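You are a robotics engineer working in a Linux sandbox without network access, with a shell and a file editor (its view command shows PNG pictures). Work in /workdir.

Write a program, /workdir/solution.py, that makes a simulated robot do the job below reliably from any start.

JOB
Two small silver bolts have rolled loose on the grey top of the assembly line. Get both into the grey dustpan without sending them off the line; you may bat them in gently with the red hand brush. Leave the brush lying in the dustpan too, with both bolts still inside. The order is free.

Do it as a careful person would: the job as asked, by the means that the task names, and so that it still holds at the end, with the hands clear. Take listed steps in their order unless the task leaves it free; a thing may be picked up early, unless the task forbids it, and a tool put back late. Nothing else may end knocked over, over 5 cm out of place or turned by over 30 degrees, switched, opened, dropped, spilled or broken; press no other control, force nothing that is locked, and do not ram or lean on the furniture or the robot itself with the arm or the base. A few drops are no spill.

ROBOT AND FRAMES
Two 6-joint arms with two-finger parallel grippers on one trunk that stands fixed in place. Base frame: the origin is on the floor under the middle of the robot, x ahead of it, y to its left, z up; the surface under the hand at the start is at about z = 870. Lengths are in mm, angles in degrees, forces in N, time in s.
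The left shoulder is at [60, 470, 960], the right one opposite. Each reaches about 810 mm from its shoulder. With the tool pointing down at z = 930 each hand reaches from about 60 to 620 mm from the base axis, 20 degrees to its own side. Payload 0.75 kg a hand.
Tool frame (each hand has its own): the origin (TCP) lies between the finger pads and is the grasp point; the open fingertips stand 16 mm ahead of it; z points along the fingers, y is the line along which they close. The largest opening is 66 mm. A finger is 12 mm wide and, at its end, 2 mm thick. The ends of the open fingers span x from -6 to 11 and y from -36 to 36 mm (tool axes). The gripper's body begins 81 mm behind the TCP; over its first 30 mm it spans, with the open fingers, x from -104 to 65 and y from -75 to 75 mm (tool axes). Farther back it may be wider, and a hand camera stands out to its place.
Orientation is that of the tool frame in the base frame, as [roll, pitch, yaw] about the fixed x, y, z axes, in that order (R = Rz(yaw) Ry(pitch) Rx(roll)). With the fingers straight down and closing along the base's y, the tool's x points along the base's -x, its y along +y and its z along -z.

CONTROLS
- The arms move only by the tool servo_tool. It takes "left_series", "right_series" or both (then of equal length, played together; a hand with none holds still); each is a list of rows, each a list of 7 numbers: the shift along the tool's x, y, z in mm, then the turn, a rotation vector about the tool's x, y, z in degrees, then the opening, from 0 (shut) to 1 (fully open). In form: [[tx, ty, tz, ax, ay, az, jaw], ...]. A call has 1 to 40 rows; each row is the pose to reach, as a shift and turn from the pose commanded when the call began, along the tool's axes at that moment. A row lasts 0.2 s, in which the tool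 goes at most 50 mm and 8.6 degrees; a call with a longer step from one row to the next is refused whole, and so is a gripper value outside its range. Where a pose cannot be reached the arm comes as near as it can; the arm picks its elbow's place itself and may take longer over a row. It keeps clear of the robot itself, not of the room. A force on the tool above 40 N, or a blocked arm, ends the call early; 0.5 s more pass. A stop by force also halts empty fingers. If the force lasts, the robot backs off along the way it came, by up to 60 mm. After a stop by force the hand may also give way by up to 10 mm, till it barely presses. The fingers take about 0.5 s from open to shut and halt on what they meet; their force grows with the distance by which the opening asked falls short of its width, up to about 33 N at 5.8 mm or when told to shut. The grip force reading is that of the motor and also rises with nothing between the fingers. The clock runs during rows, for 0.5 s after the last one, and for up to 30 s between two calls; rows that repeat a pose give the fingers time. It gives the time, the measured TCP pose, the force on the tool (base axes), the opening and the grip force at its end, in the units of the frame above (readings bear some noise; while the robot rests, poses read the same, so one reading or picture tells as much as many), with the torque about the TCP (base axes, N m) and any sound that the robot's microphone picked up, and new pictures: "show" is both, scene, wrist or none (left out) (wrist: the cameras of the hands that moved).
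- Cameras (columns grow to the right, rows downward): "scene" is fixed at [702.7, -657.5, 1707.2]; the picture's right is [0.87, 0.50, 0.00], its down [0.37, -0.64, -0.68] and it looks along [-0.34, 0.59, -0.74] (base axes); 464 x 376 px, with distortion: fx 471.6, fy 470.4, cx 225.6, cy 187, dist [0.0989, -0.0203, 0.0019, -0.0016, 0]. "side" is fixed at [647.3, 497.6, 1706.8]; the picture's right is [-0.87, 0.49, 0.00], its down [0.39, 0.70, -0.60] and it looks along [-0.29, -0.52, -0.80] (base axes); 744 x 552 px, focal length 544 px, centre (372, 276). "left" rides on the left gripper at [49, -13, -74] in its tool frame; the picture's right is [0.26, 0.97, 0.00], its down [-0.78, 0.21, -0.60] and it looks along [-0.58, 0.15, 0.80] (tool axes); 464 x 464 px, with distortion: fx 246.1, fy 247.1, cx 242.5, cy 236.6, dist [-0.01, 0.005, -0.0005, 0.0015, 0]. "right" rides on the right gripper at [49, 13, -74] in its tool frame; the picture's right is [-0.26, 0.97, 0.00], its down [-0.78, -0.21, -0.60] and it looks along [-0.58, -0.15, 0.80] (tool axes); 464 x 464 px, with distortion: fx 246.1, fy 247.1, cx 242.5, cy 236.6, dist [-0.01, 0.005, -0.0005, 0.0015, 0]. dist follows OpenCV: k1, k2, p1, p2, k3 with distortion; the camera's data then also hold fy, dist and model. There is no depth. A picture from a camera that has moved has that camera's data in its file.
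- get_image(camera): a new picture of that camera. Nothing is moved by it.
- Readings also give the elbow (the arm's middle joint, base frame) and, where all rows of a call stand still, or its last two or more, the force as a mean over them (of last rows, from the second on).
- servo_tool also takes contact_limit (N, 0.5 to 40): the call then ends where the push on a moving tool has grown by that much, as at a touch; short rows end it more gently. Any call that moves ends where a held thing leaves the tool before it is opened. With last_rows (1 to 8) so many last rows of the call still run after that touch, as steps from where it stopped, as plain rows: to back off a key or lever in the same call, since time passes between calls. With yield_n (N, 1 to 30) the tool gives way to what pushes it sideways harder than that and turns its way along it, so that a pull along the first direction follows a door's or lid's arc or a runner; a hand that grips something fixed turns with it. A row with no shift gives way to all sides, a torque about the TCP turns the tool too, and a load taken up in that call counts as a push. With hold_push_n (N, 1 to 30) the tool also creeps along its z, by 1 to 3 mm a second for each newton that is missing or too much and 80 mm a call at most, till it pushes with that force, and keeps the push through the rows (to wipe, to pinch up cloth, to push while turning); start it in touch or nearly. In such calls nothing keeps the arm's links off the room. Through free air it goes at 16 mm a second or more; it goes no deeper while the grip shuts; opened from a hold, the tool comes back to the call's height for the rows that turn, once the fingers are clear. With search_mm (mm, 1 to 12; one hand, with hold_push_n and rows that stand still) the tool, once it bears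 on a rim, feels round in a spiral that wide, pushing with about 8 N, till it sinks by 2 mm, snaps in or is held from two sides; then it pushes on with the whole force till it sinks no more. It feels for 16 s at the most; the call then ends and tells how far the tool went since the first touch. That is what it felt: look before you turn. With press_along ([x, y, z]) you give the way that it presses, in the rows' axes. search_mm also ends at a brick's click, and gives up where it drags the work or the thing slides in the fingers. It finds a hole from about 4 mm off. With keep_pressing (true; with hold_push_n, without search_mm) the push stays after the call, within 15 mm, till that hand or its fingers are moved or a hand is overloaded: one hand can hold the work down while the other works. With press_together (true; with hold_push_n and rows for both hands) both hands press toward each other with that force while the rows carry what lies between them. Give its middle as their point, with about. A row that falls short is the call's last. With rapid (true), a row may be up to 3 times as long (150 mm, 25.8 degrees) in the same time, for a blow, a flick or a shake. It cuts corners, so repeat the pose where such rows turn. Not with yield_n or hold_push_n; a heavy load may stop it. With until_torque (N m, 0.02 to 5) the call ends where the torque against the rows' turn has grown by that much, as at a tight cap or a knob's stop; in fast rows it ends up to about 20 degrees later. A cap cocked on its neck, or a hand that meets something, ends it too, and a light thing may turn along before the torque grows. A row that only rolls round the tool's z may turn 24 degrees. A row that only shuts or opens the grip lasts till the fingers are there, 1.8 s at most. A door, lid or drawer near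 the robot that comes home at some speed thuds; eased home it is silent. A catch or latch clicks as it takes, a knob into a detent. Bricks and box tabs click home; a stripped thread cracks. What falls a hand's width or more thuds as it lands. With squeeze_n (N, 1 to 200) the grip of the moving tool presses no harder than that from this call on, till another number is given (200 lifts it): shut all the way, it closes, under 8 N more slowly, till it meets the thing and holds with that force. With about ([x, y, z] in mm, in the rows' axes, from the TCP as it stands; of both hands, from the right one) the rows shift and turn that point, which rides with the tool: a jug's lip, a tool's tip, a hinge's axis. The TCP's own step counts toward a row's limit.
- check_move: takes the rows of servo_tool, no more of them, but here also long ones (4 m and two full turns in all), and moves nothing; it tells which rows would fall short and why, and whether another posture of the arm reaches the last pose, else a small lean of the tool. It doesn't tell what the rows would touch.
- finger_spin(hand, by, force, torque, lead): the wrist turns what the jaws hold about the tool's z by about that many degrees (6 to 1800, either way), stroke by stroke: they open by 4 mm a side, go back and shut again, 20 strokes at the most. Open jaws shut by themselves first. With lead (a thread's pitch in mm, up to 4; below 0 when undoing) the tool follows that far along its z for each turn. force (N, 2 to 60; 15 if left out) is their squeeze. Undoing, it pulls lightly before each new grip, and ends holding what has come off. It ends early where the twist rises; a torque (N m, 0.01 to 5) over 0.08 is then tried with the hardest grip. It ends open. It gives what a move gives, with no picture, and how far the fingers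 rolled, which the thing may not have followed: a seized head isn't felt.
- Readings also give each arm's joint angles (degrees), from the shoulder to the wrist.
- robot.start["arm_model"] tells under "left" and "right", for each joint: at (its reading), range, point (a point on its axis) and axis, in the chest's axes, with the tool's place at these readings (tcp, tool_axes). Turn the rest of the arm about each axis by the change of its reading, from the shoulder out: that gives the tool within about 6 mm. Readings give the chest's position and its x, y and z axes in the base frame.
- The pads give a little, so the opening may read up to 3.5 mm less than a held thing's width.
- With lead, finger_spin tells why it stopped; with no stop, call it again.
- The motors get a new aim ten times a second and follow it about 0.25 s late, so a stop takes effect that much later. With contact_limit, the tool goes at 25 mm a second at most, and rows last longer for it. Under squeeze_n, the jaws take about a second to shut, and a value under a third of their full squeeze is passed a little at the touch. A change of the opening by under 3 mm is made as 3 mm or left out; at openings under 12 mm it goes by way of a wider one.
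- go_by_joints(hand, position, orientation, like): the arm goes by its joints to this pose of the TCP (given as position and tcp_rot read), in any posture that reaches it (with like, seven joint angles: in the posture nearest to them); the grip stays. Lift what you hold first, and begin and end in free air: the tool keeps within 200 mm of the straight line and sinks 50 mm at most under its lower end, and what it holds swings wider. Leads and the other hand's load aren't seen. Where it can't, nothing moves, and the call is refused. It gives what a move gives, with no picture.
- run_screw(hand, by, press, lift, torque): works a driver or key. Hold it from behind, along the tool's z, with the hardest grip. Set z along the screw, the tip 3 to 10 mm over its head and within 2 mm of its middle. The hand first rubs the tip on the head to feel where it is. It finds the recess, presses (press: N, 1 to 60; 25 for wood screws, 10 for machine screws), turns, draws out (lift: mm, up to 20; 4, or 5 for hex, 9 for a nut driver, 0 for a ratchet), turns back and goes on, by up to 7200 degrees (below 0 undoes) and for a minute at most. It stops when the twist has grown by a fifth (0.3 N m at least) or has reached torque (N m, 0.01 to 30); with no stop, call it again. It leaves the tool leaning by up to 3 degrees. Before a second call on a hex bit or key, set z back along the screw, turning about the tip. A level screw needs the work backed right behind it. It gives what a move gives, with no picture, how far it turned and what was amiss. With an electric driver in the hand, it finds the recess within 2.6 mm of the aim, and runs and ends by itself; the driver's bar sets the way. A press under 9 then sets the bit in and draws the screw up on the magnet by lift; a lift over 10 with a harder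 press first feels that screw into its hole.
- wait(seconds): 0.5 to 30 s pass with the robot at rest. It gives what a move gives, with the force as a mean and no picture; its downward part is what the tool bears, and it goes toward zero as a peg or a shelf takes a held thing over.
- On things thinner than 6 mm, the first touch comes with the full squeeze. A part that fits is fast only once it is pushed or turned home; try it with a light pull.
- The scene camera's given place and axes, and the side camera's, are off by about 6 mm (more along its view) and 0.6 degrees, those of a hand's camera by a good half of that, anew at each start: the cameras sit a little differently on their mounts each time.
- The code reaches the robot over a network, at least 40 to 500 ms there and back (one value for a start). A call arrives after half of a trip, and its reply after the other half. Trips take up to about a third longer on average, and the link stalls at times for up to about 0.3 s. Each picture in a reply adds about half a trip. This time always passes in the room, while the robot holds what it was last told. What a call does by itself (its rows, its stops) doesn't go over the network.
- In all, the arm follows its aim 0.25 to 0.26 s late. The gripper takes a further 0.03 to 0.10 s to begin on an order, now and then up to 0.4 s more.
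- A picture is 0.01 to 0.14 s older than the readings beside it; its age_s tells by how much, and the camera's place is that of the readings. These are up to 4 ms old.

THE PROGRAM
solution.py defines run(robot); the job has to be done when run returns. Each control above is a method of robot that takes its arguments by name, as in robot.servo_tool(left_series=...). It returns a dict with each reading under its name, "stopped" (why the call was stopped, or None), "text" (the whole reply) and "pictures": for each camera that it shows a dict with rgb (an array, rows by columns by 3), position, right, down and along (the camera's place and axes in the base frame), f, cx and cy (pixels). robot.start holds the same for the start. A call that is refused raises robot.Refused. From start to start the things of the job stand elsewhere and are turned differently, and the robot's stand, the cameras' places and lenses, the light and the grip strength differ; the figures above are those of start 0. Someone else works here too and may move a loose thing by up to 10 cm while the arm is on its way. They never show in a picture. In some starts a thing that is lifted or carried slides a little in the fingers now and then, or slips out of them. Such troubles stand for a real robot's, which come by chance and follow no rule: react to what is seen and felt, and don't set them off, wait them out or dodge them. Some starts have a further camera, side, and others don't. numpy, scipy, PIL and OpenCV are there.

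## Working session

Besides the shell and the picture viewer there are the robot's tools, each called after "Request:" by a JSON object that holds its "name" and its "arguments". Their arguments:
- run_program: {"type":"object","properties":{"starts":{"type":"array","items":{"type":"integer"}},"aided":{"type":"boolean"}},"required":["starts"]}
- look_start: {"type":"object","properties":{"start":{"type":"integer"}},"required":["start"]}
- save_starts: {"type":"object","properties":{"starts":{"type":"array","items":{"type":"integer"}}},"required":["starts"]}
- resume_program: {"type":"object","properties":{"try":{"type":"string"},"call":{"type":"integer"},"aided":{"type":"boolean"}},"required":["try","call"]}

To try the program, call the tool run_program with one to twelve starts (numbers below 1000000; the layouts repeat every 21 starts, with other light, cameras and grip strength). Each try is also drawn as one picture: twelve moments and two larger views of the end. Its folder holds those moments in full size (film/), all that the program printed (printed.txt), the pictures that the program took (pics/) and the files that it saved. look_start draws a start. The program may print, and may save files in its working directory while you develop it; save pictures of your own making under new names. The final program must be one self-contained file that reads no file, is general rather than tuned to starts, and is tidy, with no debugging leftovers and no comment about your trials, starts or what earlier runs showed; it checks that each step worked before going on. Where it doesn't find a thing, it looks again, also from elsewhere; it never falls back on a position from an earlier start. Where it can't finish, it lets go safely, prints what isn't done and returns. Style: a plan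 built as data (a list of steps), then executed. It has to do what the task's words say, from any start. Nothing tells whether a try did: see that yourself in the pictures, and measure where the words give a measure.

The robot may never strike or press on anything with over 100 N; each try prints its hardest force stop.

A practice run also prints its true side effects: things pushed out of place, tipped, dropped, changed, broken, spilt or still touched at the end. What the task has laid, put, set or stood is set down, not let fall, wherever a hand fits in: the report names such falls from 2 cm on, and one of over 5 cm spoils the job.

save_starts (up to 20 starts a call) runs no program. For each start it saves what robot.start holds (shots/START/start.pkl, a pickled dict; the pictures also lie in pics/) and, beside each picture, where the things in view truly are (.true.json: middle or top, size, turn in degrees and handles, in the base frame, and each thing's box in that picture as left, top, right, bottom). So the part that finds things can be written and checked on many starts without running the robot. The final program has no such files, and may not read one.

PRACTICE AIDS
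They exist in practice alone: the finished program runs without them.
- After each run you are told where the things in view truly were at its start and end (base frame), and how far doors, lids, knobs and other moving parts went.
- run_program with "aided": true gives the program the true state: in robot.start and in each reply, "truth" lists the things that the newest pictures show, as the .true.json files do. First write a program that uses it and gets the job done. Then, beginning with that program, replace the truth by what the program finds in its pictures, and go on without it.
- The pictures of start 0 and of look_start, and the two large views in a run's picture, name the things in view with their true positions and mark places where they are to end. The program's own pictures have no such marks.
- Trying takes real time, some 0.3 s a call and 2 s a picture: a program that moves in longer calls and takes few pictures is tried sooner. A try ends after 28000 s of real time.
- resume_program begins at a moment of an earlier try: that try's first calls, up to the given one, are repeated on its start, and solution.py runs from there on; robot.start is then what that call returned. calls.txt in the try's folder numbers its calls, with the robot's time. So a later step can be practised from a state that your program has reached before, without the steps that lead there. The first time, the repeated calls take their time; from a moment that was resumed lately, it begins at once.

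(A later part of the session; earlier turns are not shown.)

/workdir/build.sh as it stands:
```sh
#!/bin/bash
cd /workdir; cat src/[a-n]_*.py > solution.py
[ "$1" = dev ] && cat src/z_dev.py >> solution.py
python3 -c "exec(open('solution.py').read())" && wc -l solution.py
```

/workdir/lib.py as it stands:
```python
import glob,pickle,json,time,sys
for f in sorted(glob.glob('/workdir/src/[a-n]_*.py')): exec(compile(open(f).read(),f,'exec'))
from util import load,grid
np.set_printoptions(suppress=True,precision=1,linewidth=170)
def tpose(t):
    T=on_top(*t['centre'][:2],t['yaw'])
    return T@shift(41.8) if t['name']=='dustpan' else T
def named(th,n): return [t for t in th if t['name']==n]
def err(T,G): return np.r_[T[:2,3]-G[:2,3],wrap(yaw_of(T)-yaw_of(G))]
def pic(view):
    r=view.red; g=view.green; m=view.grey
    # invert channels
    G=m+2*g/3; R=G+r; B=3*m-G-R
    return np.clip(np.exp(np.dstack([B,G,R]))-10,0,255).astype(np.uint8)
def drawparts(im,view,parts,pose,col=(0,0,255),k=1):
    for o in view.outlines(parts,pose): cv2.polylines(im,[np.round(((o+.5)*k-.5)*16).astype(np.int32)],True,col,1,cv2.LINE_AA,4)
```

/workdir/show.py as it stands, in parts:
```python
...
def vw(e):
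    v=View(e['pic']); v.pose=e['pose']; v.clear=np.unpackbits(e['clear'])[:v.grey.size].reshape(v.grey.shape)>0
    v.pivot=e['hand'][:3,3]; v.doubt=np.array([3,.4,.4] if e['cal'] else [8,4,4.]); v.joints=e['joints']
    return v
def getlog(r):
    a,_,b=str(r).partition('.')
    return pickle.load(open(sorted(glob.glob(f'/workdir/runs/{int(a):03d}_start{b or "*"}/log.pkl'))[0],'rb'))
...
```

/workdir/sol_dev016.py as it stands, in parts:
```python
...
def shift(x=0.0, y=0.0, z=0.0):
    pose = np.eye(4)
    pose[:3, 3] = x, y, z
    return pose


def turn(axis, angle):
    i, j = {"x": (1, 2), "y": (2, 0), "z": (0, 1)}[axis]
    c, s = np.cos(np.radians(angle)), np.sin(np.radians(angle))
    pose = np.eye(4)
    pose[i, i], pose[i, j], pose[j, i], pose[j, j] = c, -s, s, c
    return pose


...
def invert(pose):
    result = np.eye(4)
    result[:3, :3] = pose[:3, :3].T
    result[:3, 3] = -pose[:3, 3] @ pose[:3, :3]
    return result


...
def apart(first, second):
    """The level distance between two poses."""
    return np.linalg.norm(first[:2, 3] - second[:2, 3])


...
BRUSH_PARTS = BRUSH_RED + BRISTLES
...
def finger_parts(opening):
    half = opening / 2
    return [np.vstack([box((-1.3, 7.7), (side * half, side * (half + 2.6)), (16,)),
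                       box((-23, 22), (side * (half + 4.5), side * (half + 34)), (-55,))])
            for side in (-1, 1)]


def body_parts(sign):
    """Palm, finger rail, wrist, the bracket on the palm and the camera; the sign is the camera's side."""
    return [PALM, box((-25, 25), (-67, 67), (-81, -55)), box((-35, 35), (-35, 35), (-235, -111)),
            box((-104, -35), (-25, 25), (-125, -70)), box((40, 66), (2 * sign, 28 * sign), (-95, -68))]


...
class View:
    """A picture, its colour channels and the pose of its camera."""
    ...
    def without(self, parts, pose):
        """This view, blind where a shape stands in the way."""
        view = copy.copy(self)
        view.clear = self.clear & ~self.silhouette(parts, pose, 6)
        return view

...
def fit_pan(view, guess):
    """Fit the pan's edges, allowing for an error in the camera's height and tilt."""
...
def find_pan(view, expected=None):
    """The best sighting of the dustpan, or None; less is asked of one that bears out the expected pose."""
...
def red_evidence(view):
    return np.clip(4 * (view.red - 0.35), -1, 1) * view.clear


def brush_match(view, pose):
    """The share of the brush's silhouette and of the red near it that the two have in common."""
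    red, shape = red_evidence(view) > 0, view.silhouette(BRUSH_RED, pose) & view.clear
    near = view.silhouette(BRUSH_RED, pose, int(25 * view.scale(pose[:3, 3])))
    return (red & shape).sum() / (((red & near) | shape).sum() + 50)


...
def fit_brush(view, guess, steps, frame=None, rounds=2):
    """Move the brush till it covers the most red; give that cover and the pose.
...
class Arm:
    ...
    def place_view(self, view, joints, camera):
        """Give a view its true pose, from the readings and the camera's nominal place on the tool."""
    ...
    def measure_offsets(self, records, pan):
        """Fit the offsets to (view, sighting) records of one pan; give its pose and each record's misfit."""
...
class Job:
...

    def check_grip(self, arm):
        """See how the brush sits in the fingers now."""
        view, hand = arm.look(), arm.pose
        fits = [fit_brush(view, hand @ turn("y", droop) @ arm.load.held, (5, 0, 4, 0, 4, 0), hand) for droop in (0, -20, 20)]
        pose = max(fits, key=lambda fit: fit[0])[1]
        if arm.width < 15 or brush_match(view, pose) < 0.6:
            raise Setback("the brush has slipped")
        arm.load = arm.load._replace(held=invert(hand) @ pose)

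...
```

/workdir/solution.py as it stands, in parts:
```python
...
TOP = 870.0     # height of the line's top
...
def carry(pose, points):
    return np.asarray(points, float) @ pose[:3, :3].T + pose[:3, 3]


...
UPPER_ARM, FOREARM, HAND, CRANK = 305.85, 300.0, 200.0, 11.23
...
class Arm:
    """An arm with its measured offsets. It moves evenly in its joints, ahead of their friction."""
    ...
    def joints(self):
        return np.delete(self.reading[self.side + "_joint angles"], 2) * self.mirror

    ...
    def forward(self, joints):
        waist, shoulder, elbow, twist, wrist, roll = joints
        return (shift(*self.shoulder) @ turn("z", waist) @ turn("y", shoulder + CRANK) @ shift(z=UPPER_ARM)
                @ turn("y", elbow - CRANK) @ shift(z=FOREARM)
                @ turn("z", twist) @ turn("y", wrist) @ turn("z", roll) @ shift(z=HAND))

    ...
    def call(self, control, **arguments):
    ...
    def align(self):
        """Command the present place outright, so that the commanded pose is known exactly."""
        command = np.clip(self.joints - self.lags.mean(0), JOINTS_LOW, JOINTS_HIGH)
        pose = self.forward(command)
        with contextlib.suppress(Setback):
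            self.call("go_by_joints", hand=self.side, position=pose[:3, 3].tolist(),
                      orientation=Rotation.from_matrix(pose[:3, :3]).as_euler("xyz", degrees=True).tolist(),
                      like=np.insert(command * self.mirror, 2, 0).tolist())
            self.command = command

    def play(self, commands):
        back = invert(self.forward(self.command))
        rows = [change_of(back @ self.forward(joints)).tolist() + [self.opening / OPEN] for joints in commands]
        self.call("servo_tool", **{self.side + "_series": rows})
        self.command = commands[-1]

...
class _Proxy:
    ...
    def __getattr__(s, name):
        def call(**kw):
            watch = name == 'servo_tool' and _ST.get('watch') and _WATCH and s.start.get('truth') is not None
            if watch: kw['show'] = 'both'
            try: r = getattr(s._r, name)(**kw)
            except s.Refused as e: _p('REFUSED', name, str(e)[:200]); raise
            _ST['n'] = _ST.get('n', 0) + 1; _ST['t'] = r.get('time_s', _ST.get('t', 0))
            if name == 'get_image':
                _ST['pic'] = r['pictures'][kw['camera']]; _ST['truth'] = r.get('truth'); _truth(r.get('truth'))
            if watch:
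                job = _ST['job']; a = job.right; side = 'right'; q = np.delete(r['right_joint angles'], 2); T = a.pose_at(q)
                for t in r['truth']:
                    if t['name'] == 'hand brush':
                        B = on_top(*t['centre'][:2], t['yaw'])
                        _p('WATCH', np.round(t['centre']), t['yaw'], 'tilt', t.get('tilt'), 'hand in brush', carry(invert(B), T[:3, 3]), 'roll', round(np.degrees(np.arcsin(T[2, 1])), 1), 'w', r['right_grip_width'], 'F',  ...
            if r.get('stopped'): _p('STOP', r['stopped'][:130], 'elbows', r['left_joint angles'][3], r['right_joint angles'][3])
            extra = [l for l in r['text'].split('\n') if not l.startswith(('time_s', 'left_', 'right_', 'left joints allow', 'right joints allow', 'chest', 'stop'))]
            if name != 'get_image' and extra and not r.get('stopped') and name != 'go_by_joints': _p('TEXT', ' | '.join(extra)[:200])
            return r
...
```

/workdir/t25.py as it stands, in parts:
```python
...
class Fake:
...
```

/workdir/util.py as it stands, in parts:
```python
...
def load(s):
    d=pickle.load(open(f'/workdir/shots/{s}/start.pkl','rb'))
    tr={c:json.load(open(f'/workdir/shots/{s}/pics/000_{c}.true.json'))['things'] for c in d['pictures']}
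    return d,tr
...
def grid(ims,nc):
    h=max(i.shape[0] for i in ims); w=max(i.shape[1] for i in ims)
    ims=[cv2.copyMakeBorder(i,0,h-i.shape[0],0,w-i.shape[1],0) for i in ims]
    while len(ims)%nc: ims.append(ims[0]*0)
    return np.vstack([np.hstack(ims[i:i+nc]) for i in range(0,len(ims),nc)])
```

```bash
cd /workdir && for s in 17 38 39; do echo == $s; grep -B2 -A2 STOP runs/016_start$s/dev.txt | grep -v SETBACK | sed -e 's/(left hand): the force.*elbows/el/; s/(right hand): the force.*elbows/el/' | cut -c1-140; done | head -110
```

```text
== 17
[71 189] grip l 0 -> 31.4 z 18.7 F 15
[71 189] plan_bolt_release cost 34 [581. -73.  21.] lean 52 roll 0 open 47 q [-46.  63.  33.   2.  32.  -5.] in pan [-20.   70.   11.2]
[72 193] STOP stopped in row 7 el 31.8 87.0
[74 196] STOP stopped in row 7 el 29.0 87.0
[75 198] grip l 0 -> 31.1 z 100.4 F 13
[77 201] move r to [ 364. -206.  303.] err [-3.8 -2.   5.3] rot 0.9 w 65.9 el 87.0 F 1 T
[78 202] plan_bolt_release cost 33 [581. -73.  21.] lean 52 roll 0 open 47 q [-46.  63.  33.   2.  32.  -5.] in pan [-20.   70.   11.2]
[79 206] STOP stopped in row 7 el 28.4 86.9
[81 209] STOP stopped in row 6 el 29.1 86.8
[82 211] grip l 0 -> 31.1 z 101.9 F 14
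[84 214] move r to [ 360. -208.  308.] err [-0.2  0.3  1.2] rot 0.1 w 65.9 el 86.8 F 2 T
[85 215] plan_bolt_release cost 44 [560. -75.  21.] lean 52 roll 0 open 47 q [-44.  60.  38. -26.  33.  30.] in pan [-0.  80.  11.2]
[86 220] STOP stopped in row 11 el 27.8 86.6
[88 224] STOP stopped in row 9 el 28.1 86.6
[89 225] grip l 0 -> 31.1 z 134.9 F 15
[91 228] move r to [ 359. -208.  309.] err [0.1 0.1 1.9] rot 0.2 w 65.9 el 86.5 F 1 T
[92 229] plan_bolt_release cost 48 [543.  23.  24.] lean 35 roll 0 open 47 q [-43.  44.  61.   1.  40.  -5.] in pan [ 50.  -10.   12.4]
[93 234] STOP stopped in row 9 el 29.0 86.5
[95 238] STOP stopped in row 10 el 29.1 86.5
[96 239] grip l 0 -> 31.1 z 207.9 F 16
--
[108 265] grip l 47 -> 47.0 z 22.1 F 14
[109 267] move l to [579. -72.  47.] err [ 0.5 -0.5 -2.8] rot 0.2 w 47.0 el 33.1 F 8 T
[110 269] STOP stopped in row 8 el 32.3 87.2
[112 272] move l to [570. -62. 116.] err [ 0.6 -0.3 -0.8] rot 0.2 w 47.0 el 32.3 F 25
== 38
[74 181] plan_bolt_release cost 35 [581. -76.  21.] lean 52 roll 0 open 47 q [-46.  63.  32.   1.  33.  -5.] in pan [-20.   70.   11.2]
[75 186] move l to [750. 188.  86.] err [ -0.   -1.5 -12.9] rot 1.1 w 31.1 el 29.4 F 8
[76 188] STOP stopped in row 6 el 29.3 86.9
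[78 190] STOP stopped in row 3 el 30.3 86.9
[79 191] grip l 0 -> 31.1 z 86.3 F 14
[81 194] move r to [ 363. -207.  303.] err [-3.7 -1.9  4.8] rot 0.9 w 65.9 el 86.9 F 1 T
[82 195] plan_bolt_release cost 45 [560. -78.  21.] lean 52 roll 0 open 47 q [-44.  61.  38. -26.  34.  31.] in pan [ 0.  80.  11.2]
[83 199] STOP stopped in row 9 el 29.8 86.8
[85 203] STOP stopped in row 10 el 29.3 86.8
[86 204] grip l 0 -> 31.1 z 122.1 F 25
== 39
[101 236] study found (490,38,0 y85) (598,-6,0 y131) known 2+0 edges 234 726 brush (380,-169,0 y4)
[101 236] plan_brush cost 60 [ 413. -167.   57.] lean 35 roll 0 open 66 q [  34.   48.   46.   20.  112. -146.] u 33 place (-24,12,3 y-48)
[107 254] STOP stopped in row 7 el 92.0 29.4
[109 257] STOP stopped in row 7 el 92.0 28.1
[110 258] move l to [332. 224. 304.] err [-1.8  1.  -0.7] rot 0.1 w 66.0 el 92.1 F 1 T
[112 261] STOP stopped in row 4 el 92.0 25.9
[114 263] move r to [ 434. -177.  213.] err [ 1.8  0.8 -3.8] rot 0.3 w 66.0 el 29.2 F 21 T
[116 267] STOP stopped in row 10 el 92.1 29.0
[118 271] STOP stopped in row 13 el 92.1 26.9
[119 272] move l to [330. 225. 303.] err [0.2 0.2 0. ] rot 0.1 w 66.0 el 92.1 F 1 T
```

```bash
cd /workdir && cat > src/x5.py <<'E'
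def run(robot):
    arm=Arm(robot,'right'); np.set_printoptions(suppress=True,precision=2); arm.opening=0
    def rep(tag):
        r=arm.reading; F=np.array(r['right_force']); w=carry(arm.pose,(0,0,-HAND))-arm.shoulder; w/=np.linalg.norm(w)
        print(tag,'q',arm.joints[[1,2]],'lag',(arm.joints-arm.command)[[1,2]],'Fr %.0f Fz %.0f'%(F@w,F[2]),'z %.0f'%(arm.pose[2,3]-TOP),(r['stopped'] or '')[:18])
    def gj(c):
        pose=arm.forward(c)
        try:
            arm.call("go_by_joints", hand='right', position=pose[:3, 3].tolist(),orientation=Rotation.from_matrix(pose[:3, :3]).as_euler("xyz", degrees=True).tolist(),like=np.insert(c*arm.mirror,2,0).tolist()); arm.command=c
        except Setback as e: print('  gj stop')
    def sv(d,n,tag):
        c0=arm.command; c=c0+[0,d[0],d[1],0,-d[0]-d[1],0]; s=(1-np.cos(np.pi*np.arange(1,n+1)/n))/2
        try: arm.play(np.vstack([c0+np.outer(s,c-c0),c]))
        except Setback as e: pass
        rep(tag+str(d)+str(n))
    def Q(sh,el): return np.array([45,sh,el,0,130-sh-el,0.])
    gj(Q(25,60)); gj(Q(25,42)); rep('s')
    for el in (42,32):
        for de,n in ((-1,6),(-1,25),(0,12),(-3,12)):
            gj(Q(38,el-4)); gj(Q(48,el)); rep('at')
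            sv((-2.5,-1),3,'  load'); sv((-7,de),n,'  up')
E
cat src/[a-f]_*.py src/x5.py > solution.py
```

```text
(no output)
```

Request:
{"name": "run_program", "arguments": {"starts": [17], "aided": true}}

```text
start 17: the program ran to its end; ended at 72 s after 34 calls; force stops 0; side effects: none; picture: runs/018_start17/film.png
truly, at the start (base frame, mm): terminal bolt middle [687.0, 250.0, 875.0], turned -11.0 degrees; dustpan middle [628.0, -18.0, 902.0], turned 161.0 degrees; terminal bolt middle [760.0, 189.0, 875.0], turned -101.0 degrees; hand brush middle [553.0, -306.0, 909.0], turned 165.0 degrees
truly, at the end (base frame, mm): terminal bolt middle [687.0, 250.0, 875.0], turned -11.0 degrees; dustpan middle [628.0, -18.0, 902.0], turned 161.0 degrees; terminal bolt middle [760.0, 189.0, 875.0], turned -101.0 degrees; hand brush middle [553.0, -306.0, 909.0], turned 165.0 degrees
s q [25.7 42.4] lag [0.7 0.4] Fr -28 Fz -14 z 314 
at q [48.7 41.4] lag [ 0.7 -0.6] Fr 6 Fz 5 z 111 
  load(-2.5, -1)3 q [48.7 40.9] lag [ 3.2 -0.1] Fr -0 Fz -6 z 108 
  up(-7, -1)6 q [41.7 40. ] lag [3.2 0. ] Fr -2 Fz -7 z 180 
at q [48.5 41.9] lag [ 0.5 -0.1] Fr 7 Fz 5 z 111 
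  load(-2.5, -1)3 q [48.5 41.4] lag [3.  0.4] Fr -7 Fz -8 z 107 
  up(-7, -1)25 q [41.5 40.3] lag [3.  0.3] Fr 1 Fz -6 z 180 
at q [48.7 41.4] lag [ 0.7 -0.6] Fr 7 Fz 6 z 111 
  load(-2.5, -1)3 q [48.7 41.4] lag [3.2 0.4] Fr -4 Fz -8 z 104 
  up(-7, 0)12 q [41.4 41.4] lag [2.9 0.4] Fr 25 Fz 1 z 176 
at q [48.6 41.6] lag [ 0.6 -0.4] Fr 6 Fz 6 z 111 
  load(-2.5, -1)3 q [48.6 41.7] lag [3.1 0.7] Fr -2 Fz -8 z 103 
  up(-7, -3)12 q [41.7 38.5] lag [3.2 0.5] Fr -3 Fz -8 z 187 
at q [48.7 31.3] lag [ 0.7 -0.7] Fr 6 Fz 7 z 164 
  load(-2.5, -1)3 q [48.7 31.8] lag [3.2 0.8] Fr 2 Fz -8 z 154 
  up(-7, -1)6 q [41.6 30.4] lag [3.1 0.4] Fr -5 Fz -8 z 229 
at q [48.7 31.4] lag [ 0.7 -0.6] Fr 6 Fz 6 z 163 
  load(-2.5, -1)3 q [48.7 30.9] lag [ 3.2 -0.1] Fr -4 Fz -8 z 159 
  up(-7, -1)25 q [41.9 29.8] lag [ 3.4 -0.2] Fr -3 Fz -8 z 230 
at q [48.7 31.5] lag [ 0.7 -0.5] Fr 2 Fz 5 z 163 
  load(-2.5, -1)3 q [48.4 31.6] lag [2.9 0.6] Fr 34 Fz 5 z 160 
  up(-7, 0)12 q [41.7 31.1] lag [3.2 0.1] Fr -5 Fz -8 z 225 
at q [48.7 31.5] lag [ 0.7 -0.5] Fr 3 Fz 5 z 163 
  load(-2.5, -1)3 q [48.7 31.6] lag [3.2 0.6] Fr 2 Fz -7 z 155 
  up(-7, -3)12 q [41.5 27.9] lag [ 3.  -0.1] Fr 30 Fz 8 z 244
```

```bash
cd /workdir && head -12 runs/018_start17/calls.txt; python3 - <<'E'
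import pickle,glob,numpy as np
np.set_printoptions(suppress=True,precision=2,linewidth=160)
rows=[]
for f in sorted(glob.glob('runs/016_start*/glides.pkl')):
    G=pickle.load(open(f,'rb'))
    for side in('left','right'):
        for g in G:
            if g['side']!=side or g['touching']: continue
            way=g['target']-g['start']; e=g['end']
            reach=305.85*np.sin(np.radians(e[1]+11.23))+300*np.sin(np.radians(e[1]+e[2]))
            rows.append((hash(f+side)%100000,reach,e[2],g['load'] or 0,*way[1:3],*(e-g['command'])[1:3],*(e-g['target'])[1:3],np.sin(np.radians(e[1]+e[2]))))
R=np.array(rows); print(len(R))
for j,name in((0,'shoulder'),(1,'elbow')):
  for sgn in(-1,1):
    m=(R[:,4+j]*sgn>1)&(R[:,3]<5)
    for lo,hi in((0,350),(350,450),(450,520),(520,560),(560,700)):
        k=m&(R[:,1]>lo)&(R[:,1]<=hi)
        if k.sum(): print(name,sgn,lo,hi,k.sum(),'lag %.2f sd %.2f  miss %.2f sd %.2f'%(R[k,6+j].mean(),R[k,6+j].std(),R[k,8+j].mean(),R[k,8+j].std()))
    k=(R[:,4+j]*sgn>1)&(R[:,3]>5); print(name,sgn,'brush',k.sum(),'lag %.2f sd %.2f  miss %.2f sd %.2f'%(R[k,6+j].mean(),R[k,6+j].std(),R[k,8+j].mean(),R[k,8+j].std()))
E
```

```text
1 2.2 s go_by_joints
2 3.8 s go_by_joints
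3 5.2 s go_by_joints
4 6.7 s go_by_joints
5 8.5 s servo_tool
6 10.9 s servo_tool
7 12.1 s go_by_joints
8 13.6 s go_by_joints
9 15.3 s servo_tool
10 21.5 s servo_tool
11 22.8 s go_by_joints
12 24.3 s go_by_joints
1119
shoulder -1 0 350 66 lag 1.45 sd 0.34  miss -1.03 sd 0.39
shoulder -1 350 450 53 lag 2.26 sd 0.27  miss -0.20 sd 0.28
shoulder -1 450 520 124 lag 2.60 sd 0.23  miss -0.03 sd 0.36
shoulder -1 520 560 72 lag 2.91 sd 0.28  miss 0.10 sd 0.37
shoulder -1 560 700 12 lag 2.97 sd 0.51  miss 0.28 sd 0.39
shoulder -1 brush 26 lag 3.17 sd 0.40  miss 0.65 sd 0.40
shoulder 1 0 350 15 lag 0.03 sd 0.12  miss -0.41 sd 0.20
shoulder 1 350 450 20 lag 0.09 sd 0.16  miss -0.24 sd 0.16
shoulder 1 450 520 151 lag 0.38 sd 0.19  miss -0.03 sd 0.21
shoulder 1 520 560 154 lag 0.45 sd 0.21  miss 0.01 sd 0.25
shoulder 1 560 700 78 lag 0.61 sd 0.29  miss 0.08 sd 0.31
shoulder 1 brush 40 lag 0.82 sd 0.39  miss 0.26 sd 0.27
elbow -1 0 350 3 lag 0.79 sd 0.18  miss -0.01 sd 0.10
elbow -1 350 450 23 lag 0.87 sd 0.23  miss 0.04 sd 0.28
elbow -1 450 520 116 lag 0.73 sd 0.31  miss -0.10 sd 0.33
elbow -1 520 560 116 lag 0.68 sd 0.41  miss -0.02 sd 0.43
elbow -1 560 700 19 lag 0.85 sd 0.47  miss 0.15 sd 0.35
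elbow -1 brush 46 lag 1.09 sd 0.55  miss 0.16 sd 0.42
elbow 1 0 350 64 lag -0.05 sd 0.21  miss -0.08 sd 0.22
elbow 1 350 450 40 lag -0.02 sd 0.20  miss -0.03 sd 0.20
elbow 1 450 520 189 lag -0.01 sd 0.32  miss -0.04 sd 0.34
elbow 1 520 560 69 lag -0.07 sd 0.44  miss -0.04 sd 0.46
elbow 1 560 700 10 lag -0.25 sd 0.59  miss -0.14 sd 0.68
elbow 1 brush 5 lag 0.19 sd 0.46  miss 0.04 sd 0.18
```

```bash
cd /workdir && echo misfits; cat runs/01[0-6]_*/dev.txt | grep measure_offsets | sed 's/.*misfit \[\([^]]*\)\].*/\1/' | awk '{m=0; for(i=1;i<=NF;i++) if($i>m)m=$i; printf "%.1f ", m}' | tr ' ' '\n' | sort -n | tr '\n' ' '; echo; echo watch d; cat runs/01[3-6]_*/dev.txt | grep -A1 "watch_pan" | grep find_pan | sed 's/.* d //' | sort -n | tr '\n' ' '; echo; echo inspect d;  cat runs/01[3-6]_*/dev.txt | grep -A1 "inspect_pan" | grep find_pan | sed 's/.* d //' | sort -n | tr '\n' ' '; echo; cat > t50.py <<'E'
from show import *
for f in sorted(glob.glob('runs/01[3-6]_*/log.pkl')):
    L=pickle.load(open(f,'rb')); o=[]
    D=[l for l in open(f.replace('log.pkl','dev.txt')) if ' check_grip [' in l]
    k=0
    for e in L:
        if e['caller'][-1]!='check_grip': continue
        b=named(e['truth'],'hand brush')
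        if not b or k>=len(D): continue
        b=b[0]; h=e['hand']; raw=invert(e['calib'][0])@h
        hd=np.array(b['handles'][0]); ax=np.array([np.cos(np.radians(b['yaw'])),np.sin(np.radians(b['yaw']))])
        u=(raw[:2,3]-b['centre'][:2])@ax
        c=np.array(D[k].split('[')[2].split(']')[0].split(),float); k+=1
        o.append(f"u {u:.0f} dz {raw[2,3]-b['centre'][2]:.0f} tilt {b['tilt']} fit {c[[0,2,4]].round()}")
    print(f[5:16],' | '.join(o))
E
python3 t50.py
```

```text
misfits
0.4 0.4 0.5 0.5 0.6 0.6 0.6 0.7 0.7 0.7 0.7 0.7 0.8 0.8 0.8 0.8 0.8 0.8 0.8 1.0 1.0 1.0 1.0 1.0 1.0 1.0 1.1 1.1 1.1 1.1 1.1 1.1 1.2 1.2 1.2 1.2 1.3 1.3 1.3 1.3 1.3 1.4 1.4 1.5 1.6 1.6 1.6 1.6 1.7 2.0 2.3 2.3 2.4 2.4 2.6 2.9 2.9 3.1 3.1 3.1 3.2 3.3 3.5 4.6 6.1 6.6 7.2 7.8 8.7 16.7 
watch d
0.6 0.7 0.9 1.1 1.2 1.2 1.5 1.5 1.6 1.7 1.9 2.2 2.3 2.4 2.4 2.4 2.4 2.5 2.6 2.6 2.7 2.8 2.8 3.0 3.0 3.0 3.0 3.0 3.2 3.3 3.5 3.6 3.7 3.7 3.8 3.8 3.8 3.9 3.9 4.0 4.2 4.2 4.3 4.4 4.4 4.4 4.6 4.6 4.6 4.6 4.7 4.8 4.9 5.0 5.0 5.2 5.3 5.5 5.6 5.6 5.7 5.9 6.0 6.1 6.2 6.3 7.7 7.7 7.8 8.0 8.8 8.9 14.1 14.1 15.6 16.0 17.5 24.0 24.7 
inspect d
0.0 0.1 0.1 0.1 0.2 0.2 0.2 0.3 0.3 0.3 0.3 0.4 0.4 0.4 0.4 0.5 0.5 0.5 0.6 0.6 0.6 0.6 0.6 0.7 0.9 0.9 1.1 1.1 1.2 1.2 1.3 1.3 1.4 1.4 1.6 1.6 1.6 1.7 1.7 1.8 1.9 1.9 1.9 2.0 2.0 2.1 2.1 2.1 2.4 2.5 2.7 2.7 2.7 2.7 2.8 2.8 2.9 2.9 3.1 3.1 3.3 3.4 3.4 3.4 3.4 3.6 3.8 3.8 4.6 4.9 5.0 5.5 5.7 6.1 6.2 6.8 6.8 6.9 7.9 13.0 16.0 17.9 22.5 23.5 
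014_start19 u 40 dz 22 tilt 1 fit [ 3. 10. -0.] | u 34 dz 24 tilt 1 fit [ 5. 12. -0.]
014_start21 u 25 dz 18 tilt 1 fit [-2.  6.  1.] | u 27 dz 21 tilt 1 fit [-1.  8.  1.]
014_start23 u 22 dz 19 tilt 1 fit [2. 5. 0.] | u 32 dz 21 tilt 1 fit [1. 9. 0.]
014_start24 u 38 dz 19 tilt 1 fit [-6.  4.  0.] | u 33 dz 21 tilt 0 fit [-5.  5.  0.]
014_start26 u 58 dz 17 tilt 1 fit [1. 8. 1.] | u 59 dz 23 tilt 2 fit [7. 8. 1.]
014_start27 u 94 dz 31 tilt 6 fit [ 0. 14.  5.] | u 88 dz 66 tilt 29 fit [ 3. -3. 17.]
014_start28 u 25 dz 18 tilt 1 fit [10. -5. -0.] | u 36 dz 19 tilt 0 fit [ 9. -1. -0.]
014_start29 u -46 dz 26 tilt 1 fit [0. 2. 1.] | u -45 dz 30 tilt 4 fit [2. 2. 4.]
014_start30 u -35 dz 25 tilt 1 fit [ 2. -2.  1.] | u -33 dz 35 tilt 12 fit [ 5. -1. 13.]
014_start34 u 34 dz 17 tilt 2 fit [3. 3. 0.] | u 34 dz 23 tilt 1 fit [ 4. 10. -0.]
014_start38 u 34 dz 16 tilt 1 fit [-3.  2. -0.] | u 35 dz 19 tilt 0 fit [-1.  4.  0.]
014_start39 u 25 dz 17 tilt 1 fit [2. 1. 0.] | u 26 dz 17 tilt 1 fit [2. 2. 0.]
015_start23 u 56 dz 19 tilt 1 fit [ 8.  2. -2.] | u 69 dz 18 tilt 1 fit [ 8.  3. -1.]
015_start26 u 53 dz 18 tilt 2 fit [ 9. -1. -2.] | u 56 dz 18 tilt 2 fit [10. -2. -2.]
015_start27 u 87 dz 20 tilt 1 fit [ 1.  4. -2.] | u 102 dz 26 tilt 3 fit [3. 5. 3.] | u 100 dz 31 tilt 7 fit [1. 5. 2.] | u 100 dz 31 tilt 7 fit [1. 4. 3.] | u 102 dz 26 tilt 4 fit [2. 6. 3.]
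016_start13 u 36 dz 17 tilt 1 fit [3. 3. 1.] | u 36 dz 18 tilt 0 fit [4. 4. 1.]
016_start17 u 50 dz 17 tilt 1 fit [11. -2. -1.] | u 50 dz 18 tilt 1 fit [12. -5. -1.]
016_start2/ u 29 dz 19 tilt 1 fit [3. 4. 0.] | u 39 dz 23 tilt 1 fit [ 0. 14. -2.]
016_start23 u 28 dz 18 tilt 1 fit [4. 1. 0.] | u 40 dz 17 tilt 0 fit [2. 2. 0.]
016_start24 u 52 dz 17 tilt 1 fit [ 7. -0. -0.] | u 49 dz 16 tilt 1 fit [18. -7. -1.]
016_start26 u 71 dz 17 tilt 1 fit [ 4.  4. -1.] | u 75 dz 19 tilt 2 fit [ 5.  6. -1.]
016_start27 
016_start29 
016_start3/ u 47 dz 17 tilt 2 fit [-8. 11.  1.] | u 44 dz 15 tilt 0 fit [17. -6. -1.]
016_start38 u 47 dz 19 tilt 1 fit [ 8. -4. -0.] | u 49 dz 17 tilt 0 fit [ 9. -6. -0.]
016_start39 u 25 dz 19 tilt 1 fit [ 3.  1. -0.] | u 25 dz 18 tilt 0 fit [ 3.  1. -0.]
016_start6/ u 111 dz 19 tilt 2 fit [ 9.  9. 13.]
```

```bash
cd /workdir && ./build.sh dev >/dev/null; cat > t51.py <<'E'
from show import *
for f in sorted(glob.glob('runs/01[3-6]_*/log.pkl')):
    L=pickle.load(open(f,'rb'))
    idx=[i for i,e in enumerate(L) if e['caller'][-1]=='check_grip']
    if len(idx)<2: continue
    h0=L[idx[0]]['held']; e=L[idx[1]]; w=L[idx[1]-1]
    if w['caller'][-1]!='watch_pan': continue
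    b=named(w['truth'],'hand brush'); p=named(w['truth'],'dustpan')
    if not b or not p: continue
    b=b[0]; tp=tpose(p[0]); hand=e['hand']; pan=e['pan']
    B=shift(*b['centre'])@turn('z',b['yaw'])
    def er(pose):
        c=carry(tp@invert(pan)@pose,(0,0,39)); d=carry(invert(B),c)
        return f"{d.round()} t{abs(np.degrees(np.arcsin(pose[2,0])))-b['tilt']:.0f}"
    v=vw(w).without(finger_parts(e['width'])+body_parts(1),hand)
    s=find_pan(v.without(BRUSH_PARTS,hand@h0),pan)
    if s is not None: v.pose=pan@invert(s.pose)@v.pose
    fits=[fit_brush(v,hand@turn('y',d)@h0,(5,4,4,0,4,0),hand) for d in(0,-15,15)]
    pw=max(fits,key=lambda x:x[0])[1]
    vh=vw(e); m0=red_evidence(vw(L[idx[0]]))>0; m1=red_evidence(vh)>0
    print(f[5:16],'tilt',b['tilt'],'same',er(hand@h0),'m %.2f %.2f'%(brush_match(v,hand@h0),brush_match(vh,hand@h0)),'| watch',er(pw),'m %.2f'%brush_match(v,pw),'iou %.3f'%((m0&m1).sum()/(m0|m1).sum()))
E
python3 t51.py; python3 show.py 16.24 22 23 24 25 16.6 20 21
```

```text
014_start19 tilt 1 same [-3. -4.  7.] t-1 m 0.49 0.71 | watch [ 1. -6. -2.] t0 m 0.86 iou 0.940
014_start21 tilt 0 same [-1.  2.  2.] t0 m 0.82 0.53 | watch [3. 3. 1.] t1 m 0.88 iou 0.988
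014_start23 tilt 1 same [-1.  4.  0.] t-1 m 0.87 0.80 | watch [0. 1. 1.] t-0 m 0.87 iou 0.979
014_start24 tilt 0 same [1. 2. 0.] t0 m 0.79 0.90 | watch [ 3.  4. -5.] t1 m 0.90 iou 0.984
014_start26 tilt 2 same [-3.  4.  4.] t-1 m 0.65 0.81 | watch [-3. -2.  1.] t-2 m 0.89 iou 0.982
014_start27 tilt 29 same [-25.  25.  44.] t-29 m 0.01 0.32 | watch [ 1. -5.  7.] t-1 m 0.90 iou 0.208
014_start28 tilt 0 same [-0.  4.  2.] t1 m 0.58 0.95 | watch [-3.  1. -5.] t1 m 0.90 iou 0.962
014_start29 tilt 4 same [ 1. -2.  5.] t-4 m 0.57 0.94 | watch [-3. 42. 29.] t0 m 0.91 iou 0.875
014_start30 tilt 12 same [2. 1. 9.] t-12 m 0.21 0.66 | watch [-10.  26.  17.] t-0 m 0.92 iou 0.633
014_start34 tilt 1 same [-3.  2.  4.] t-0 m 0.74 0.79 | watch [  4. -12.  -7.] t1 m 0.88 iou 0.880
014_start38 tilt 0 same [3. 1. 2.] t0 m 0.69 0.94 | watch [ 1.  3. -3.] t1 m 0.87 iou 0.981
014_start39 tilt 1 same [-1. -1.  1.] t0 m 0.81 0.92 | watch [-2. -7. -6.] t0 m 0.90 iou 0.993
015_start23 tilt 1 same [ 0. 10. -1.] t-0 m 0.66 0.81 | watch [ -3. -15.   7.] t1 m 0.90 iou 0.960
015_start26 tilt 2 same [-1. -2. -1.] t-1 m 0.86 0.88 | watch [ 1. -1. -2.] t-2 m 0.86 iou 0.984
015_start27 tilt 3 same [-5.  0.  4.] t-2 m 0.60 0.79 | watch [ 3. -1. -1.] t-0 m 0.88 iou 0.803
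016_start13 tilt 0 same [-1. -3.  1.] t0 m 0.77 0.85 | watch [  5. -12.  -8.] t2 m 0.90 iou 0.989
016_start17 tilt 1 same [ 3.  2. -1.] t-0 m 0.79 0.73 | watch [ 2.  5. -5.] t-1 m 0.88 iou 0.981
016_start2/ tilt 1 same [-0.  4.  5.] t-0 m 0.70 0.78 | watch [-0.  3. -2.] t1 m 0.88 iou 0.859
016_start23 tilt 0 same [ 3.  5. -2.] t1 m 0.87 0.91 | watch [-3. -3.  1.] t1 m 0.92 iou 0.980
016_start24 tilt 1 same [2. 5. 0.] t-1 m 0.74 0.76 | watch [-1.  8. -6.] t0 m 0.89 iou 0.991
016_start26 tilt 2 same [ 1. -1.  1.] t-2 m 0.81 0.65 | watch [ 0. -4. -0.] t-2 m 0.90 iou 0.966
016_start3/ tilt 0 same [-1.  4.  1.] t0 m 0.63 0.77 | watch [ 3. 10. -9.] t1 m 0.89 iou 0.990
016_start38 tilt 0 same [ 1.  0. -1.] t0 m 0.83 0.75 | watch [ 3.  1. -3.] t1 m 0.85 iou 0.985
016_start39 tilt 0 same [-1. -6. -0.] t1 m 0.82 0.89 | watch [-1. -7. -2.] t1 m 0.90 iou 0.987
```

View /workdir/v/a.png

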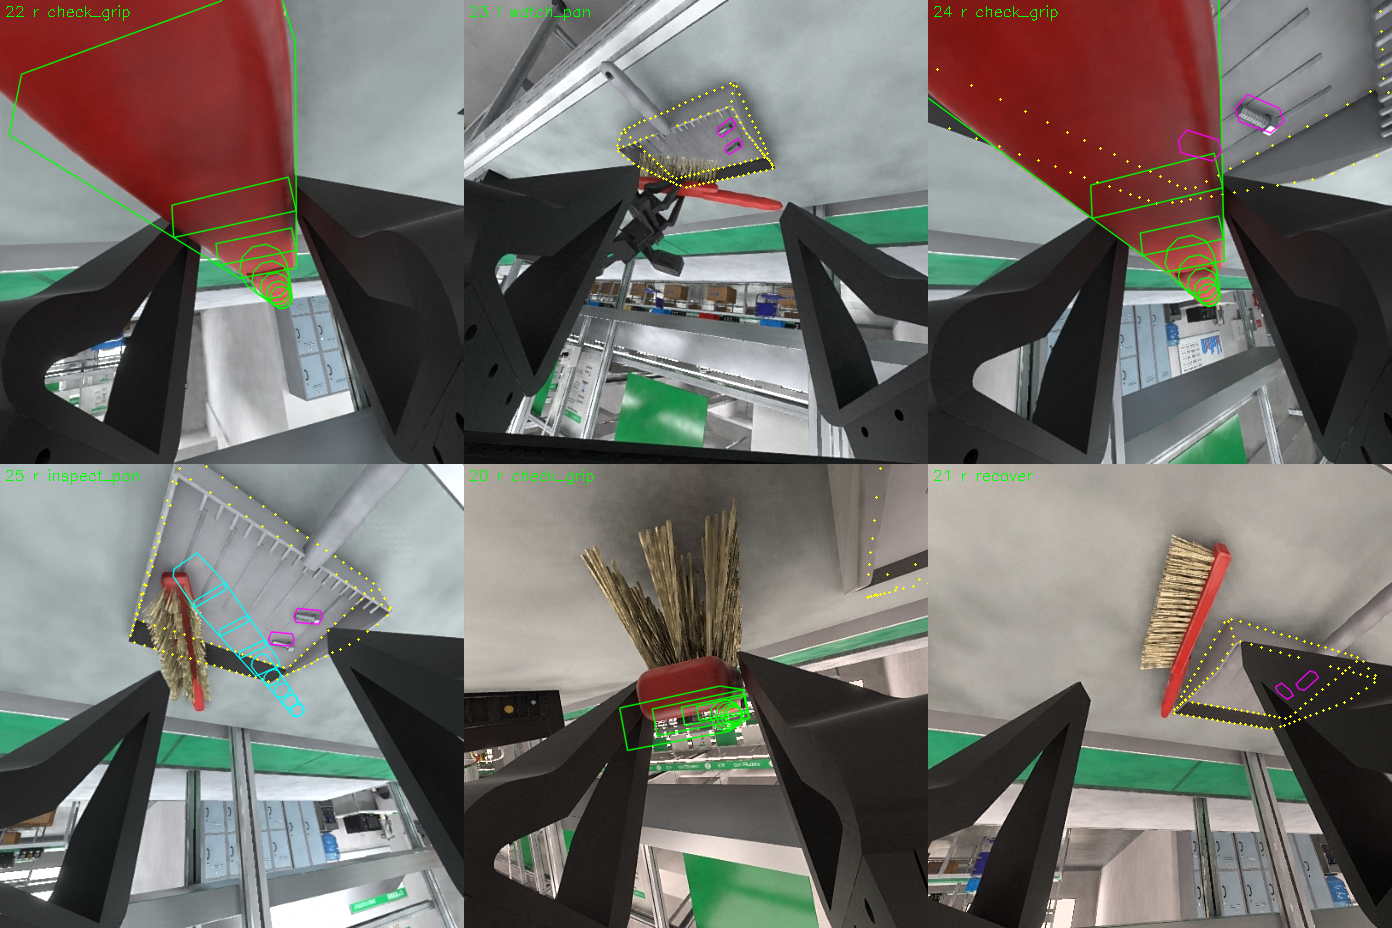

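```bash
cd /workdir && cat > t52.py <<'E'
from show import *
ims=[]
for r,i in (('16.24',25),('16.6',21),('16.27',1),('16.29',30),('16.23',5),('16.26',24),('14.27',-1),('16.17',5),('14.23',-1),('16.38',5),('14.26',-1),('16.13',5)):
    e=getlog(r)[i]; rgb=e['pic']['rgb']; c=np.log(cv2.GaussianBlur(rgb.astype(np.float32),(0,0),1.5)+10)
    y=c[...,1]-c[...,2]; y-=np.median(y); red=c[...,0]-c[...,1]; red-=np.median(red)
    s=np.minimum(y,(red+0.05)*2)
    im=rgb[...,::-1].copy(); im[(s>0.10)]=(0,200,255); im[(s>0.18)]=(0,255,0); im[red>0.35]=(255,0,255)
    ims.append(cv2.resize(im,(330,330),interpolation=cv2.INTER_AREA))
cv2.imwrite('v/a.png',grid(ims,4))
E
python3 t52.py
```

```text
(no output)
```

View /workdir/v/a.png

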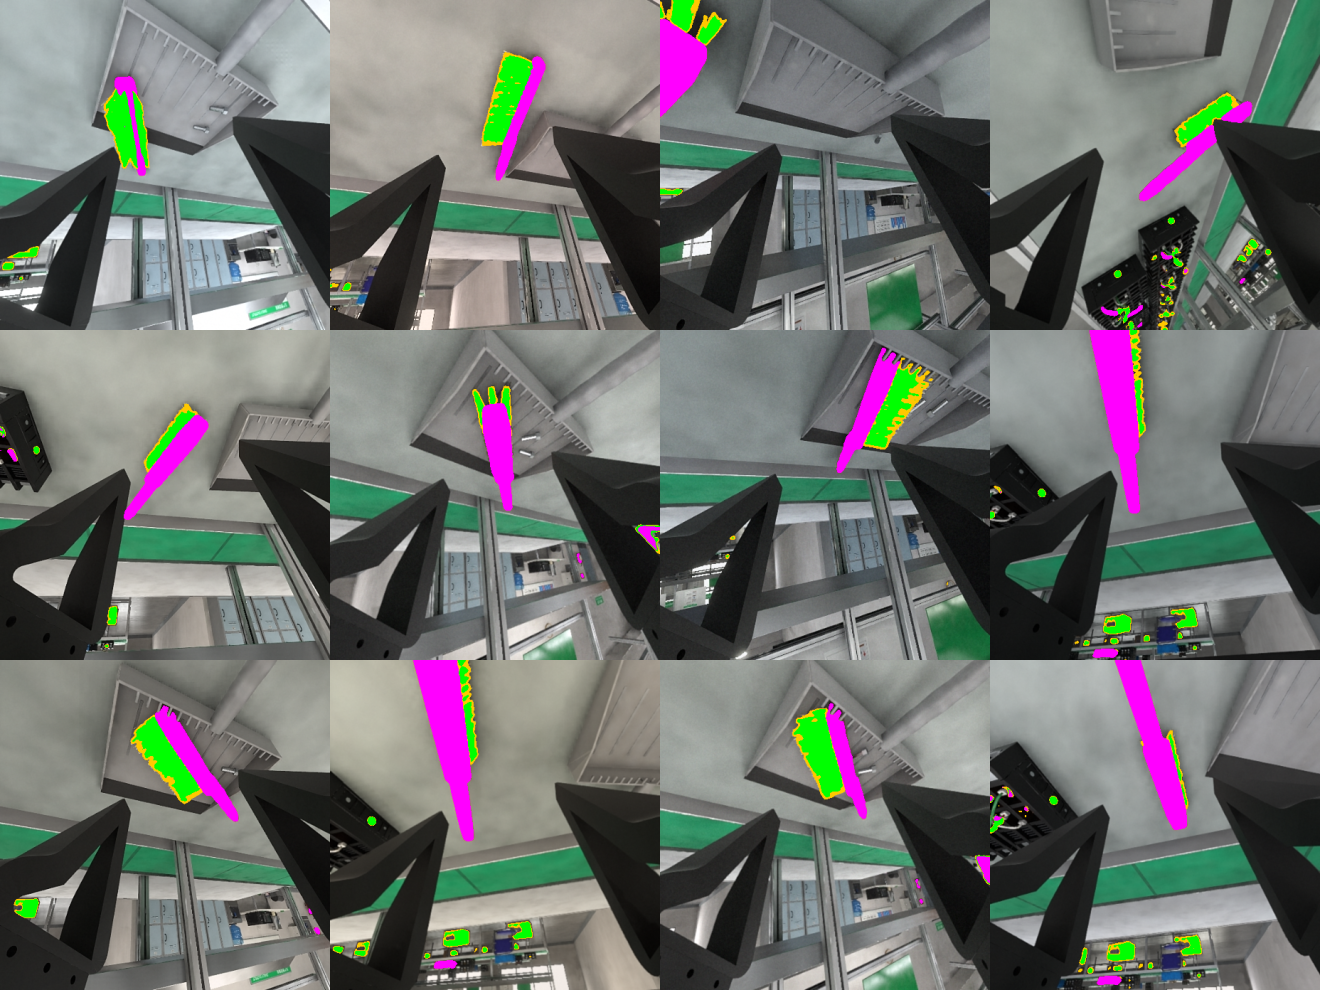

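```bash
cd /workdir && cat > t53.py <<'E'
from show import *
from t25 import Fake
def mk(e,d):
    a=Arm(Fake(d),e['side']); a.mount=e['calib'][3].copy(); a.reading=dict(d); a.reading[a.side+'_grip_width']=66.
    return a
for f in sorted(glob.glob('runs/01[46]_*/log.pkl'))[int(sys.argv[1])::2]:
    L=pickle.load(open(f,'rb')); s=int(f.split('start')[1].split('/')[0]); d,_=load(s)
    for side in('right','left'):
        C=[e for e in L if e['side']==side and e['caller'][-1]=='calibrate']; T=[e for e in L if e['side']==side and e['caller'][-1] in('watch_pan','inspect_pan') and e['other'][1]>60 or e['side']==side and e['caller'][-1]=='watch_pan' and e['other'][1]<33][:2]
        if not T: continue
        a=mk(T[0],d); rec=[]
        for e in C:
            v=vw(e); v.camera=e['camera']; sg=find_pan(v,e['pan'])
            if sg: rec.append((v,sg))
        rec=rec[-4:]
        def test(pan):
            o=[]
            for e in T:
                v=a.place_view(View(e['pic']),e['joints'],e['camera']); sg=find_pan(v,pan); o.append(round(apart(sg.pose,pan)) if sg else -1)
            return o
        pan,m=a.measure_offsets(rec,rec[-1][1].pose); a.calibrated=True
        o=f"{f[5:16]} {side[0]} {m} {test(pan)}"
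        if m.max()>1.5:
            rec2=[(v,fit_pan(a.place_view(v,v.joints,v.camera),pan)) for v,_ in rec]
            pan2,m2=a.measure_offsets(rec2,pan); o+=f" | resight {m2} {test(pan2)} {[round(float(x.score),2) for _,x in rec]}->{[round(float(x.score),2) for _,x in rec2]}"
            del rec[m.argmax()]; pan3,m3=a.measure_offsets(rec,pan); o+=f" | drop {m3} {test(pan3)}"
        print(o,flush=True)
E
export OMP_NUM_THREADS=1; python3 t53.py 0 > o1.txt 2>&1 & python3 t53.py 1 > o2.txt 2>&1; wait; cat o1.txt o2.txt | grep resight; cat o1.txt o2.txt | grep -v resight | sed 's/.*\] \[/[/' | tr '\n' ' '
```

```text
014_start23 l [2.7 0.8 1.1 2.9] [6, 6] | resight [0.9 0.8 0.9 1. ] [3, 5] [0.74, 0.69, 0.76, 0.73]->[0.69, 0.68, 0.78, 0.69] | drop [1.6 1.5 0.7] [5, 4]
014_start26 r [1.4 2.3 1.3 0.9] [5, 4] | resight [0.9 0.7 0.4 0.7] [6, 6] [0.75, 0.75, 0.76, 0.71]->[0.71, 0.72, 0.74, 0.64] | drop [1. 1. 1.] [7, 8]
016_start2/ l [1.1 2.3 1.  1.3] [2, 4] | resight [0.8 0.3 0.4 0.7] [2, 2] [0.77, 0.73, 0.77, 0.77]->[0.72, 0.73, 0.71, 0.74] | drop [0.8 0.5 0.8] [1, 2]
016_start27 r [16.7  4.7  5.4  7.4] [12, 12] | resight [4.6 2.3 2.6 2.8] [4, 4] [0.71, 0.78, 0.76, 0.79]->[0.27, 0.82, 0.79, 0.59] | drop [0.7 0.5 0.4] [3, 3]
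016_start27 l [2.3 0.8 1.  2.6] [5, 5] | resight [0.7 1.  0.3 0.4] [2, 2] [0.79, 0.76, 0.74, 0.67]->[0.81, 0.78, 0.75, 0.78] | drop [1.1 0.9 0.4] [3, 3]
016_start3/ l [0.4 0.7 0.7 1.6] [2, 1] | resight [0.2 0.5 0.3 0.6] [1, 1] [0.79, 0.8, 0.73, 0.68]->[0.8, 0.79, 0.8, 0.81] | drop [0.2 0.2 0.3] [1, 1]
016_start39 l [4.6 1.9 1.7 1.4] [5, 5] | resight [0.3 0.4 0.5 0.6] [3, 3] [0.67, 0.8, 0.76, 0.68]->[0.65, 0.72, 0.79, 0.67] | drop [0.8 0.4 0.7] [3, 3]
014_start21 l [0.9 0.8 0.4 2.1] [2, 2] | resight [0.7 0.6 0.4 1.5] [1, 1] [0.72, 0.83, 0.8, 0.6]->[0.76, 0.85, 0.83, 0.64] | drop [0.2 0.2 0.2] [0, 0]
014_start24 r [1.6 1.6 1.2 1.3] [8, 8] | resight [1.3 0.6 0.7 0.4] [7, 8] [0.73, 0.73, 0.79, 0.73]->[0.78, 0.69, 0.74, 0.7] | drop [0.7 1.4 0.7] [6, 6]
014_start24 l [0.3 1.  0.6 1.5] [1, 1] | resight [0.3 0.6 0.5 0.9] [1, 1] [0.8, 0.77, 0.76, 0.73]->[0.81, 0.8, 0.82, 0.7] | drop [0.5 0.4 0.3] [1, 1]
014_start27 l [0.8 1.9 1.  2.8] [2, 2] | resight [0.8 0.5 0.4 0.3] [2, 2] [0.8, 0.81, 0.75, 0.72]->[0.82, 0.77, 0.72, 0.69] | drop [1.3 1.3 0.5] [3, 3]
014_start29 r [3.1 8.7 2.3 5.3] [17, 17] | resight [1.9 2.7 0.7 1.1] [14, 14] [0.74, 0.59, 0.76, 0.75]->[0.74, 0.45, 0.75, 0.74] | drop [0.8 0.3 0.7] [7, 7]
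014_start34 r [1.6 0.5 0.5 1.3] [4, 3] | resight [0.7 0.6 0.3 0.8] [4, 4] [0.77, 0.78, 0.8, 0.74]->[0.72, 0.8, 0.81, 0.78] | drop [0.5 0.5 1. ] [4, 4]
014_start39 l [0.4 1.1 0.8 1.8] [4, 1] | resight [0.6 0.2 0.8 0.6] [1, 1] [0.72, 0.79, 0.76, 0.65]->[0.73, 0.84, 0.75, 0.71] | drop [0.6 0.5 0.3] [3, 1]
016_start23 l [3.  0.8 0.4 2.9] [6, 6] | resight [2.  0.4 0.6 1.5] [4, 5] [0.75, 0.76, 0.79, 0.77]->[0.74, 0.72, 0.75, 0.72] | drop [1.1 0.8 1.8] [7, 8]
016_start26 r [2.2 1.9 2.5 2. ] [13, 12] | resight [1.8 0.7 2.2 1.2] [14, 13] [0.75, 0.76, 0.74, 0.69]->[0.71, 0.74, 0.68, 0.64] | drop [1.4 1.9 1. ] [10, 10]
016_start29 r [3.7 6.6 1.8 2.3] [24, 25] | resight [2.3 3.3 0.9 1.2] [19, 19] [0.69, 0.59, 0.79, 0.71]->[0.74, 0.44, 0.78, 0.74] | drop [0.6 0.6 0.4] [7, 7]
016_start6/ r [3.1 1.5 1.1 2.7] [6, 6] | resight [0.9 0.4 0.5 0.4] [4, 5] [0.77, 0.65, 0.77, 0.62]->[0.8, 0.8, 0.77, 0.76] | drop [1.1 1.7 1.7] [6, 7]
[5, 4] [1, 1] [4, 4] [3, 4] [3, 2] [1, 2] [3, 2] [3, 1] [3, 3] [2, 2] [4, 4] [0, 2] [5, 3] [6, 6] [1, 1] [4, 6] [3, 3] [1, 4] [3, 3] [1, 1] [0, 1] [3, 2] [3, 1] [1, 1] [6, 4] [3, 3] [1, 2] [3, 3] [1, 1] [2, 3] 
```

```bash
cd /workdir && cat > src/x4.py <<'E'
def run(robot):
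    def rep(tag,r):
        b=[t for t in r.get('truth',[]) if 'brush' in t['name']]
        print(tag, r['time_s'], r['right_position'], 'w', r['right_grip_width'], r['right_grasp_force'], b and (b[0]['centre'], b[0]['yaw'], b[0]['tilt']), r['stopped'])
    for k in range(6):
        r=robot.servo_tool(right_series=[[0,0,0,0,0,0,0]]*(1+3*k),show='scene'); rep('hold',r)
E
cat src/a_geom.py src/x4.py > solution.py
```

```text
(no output)
```

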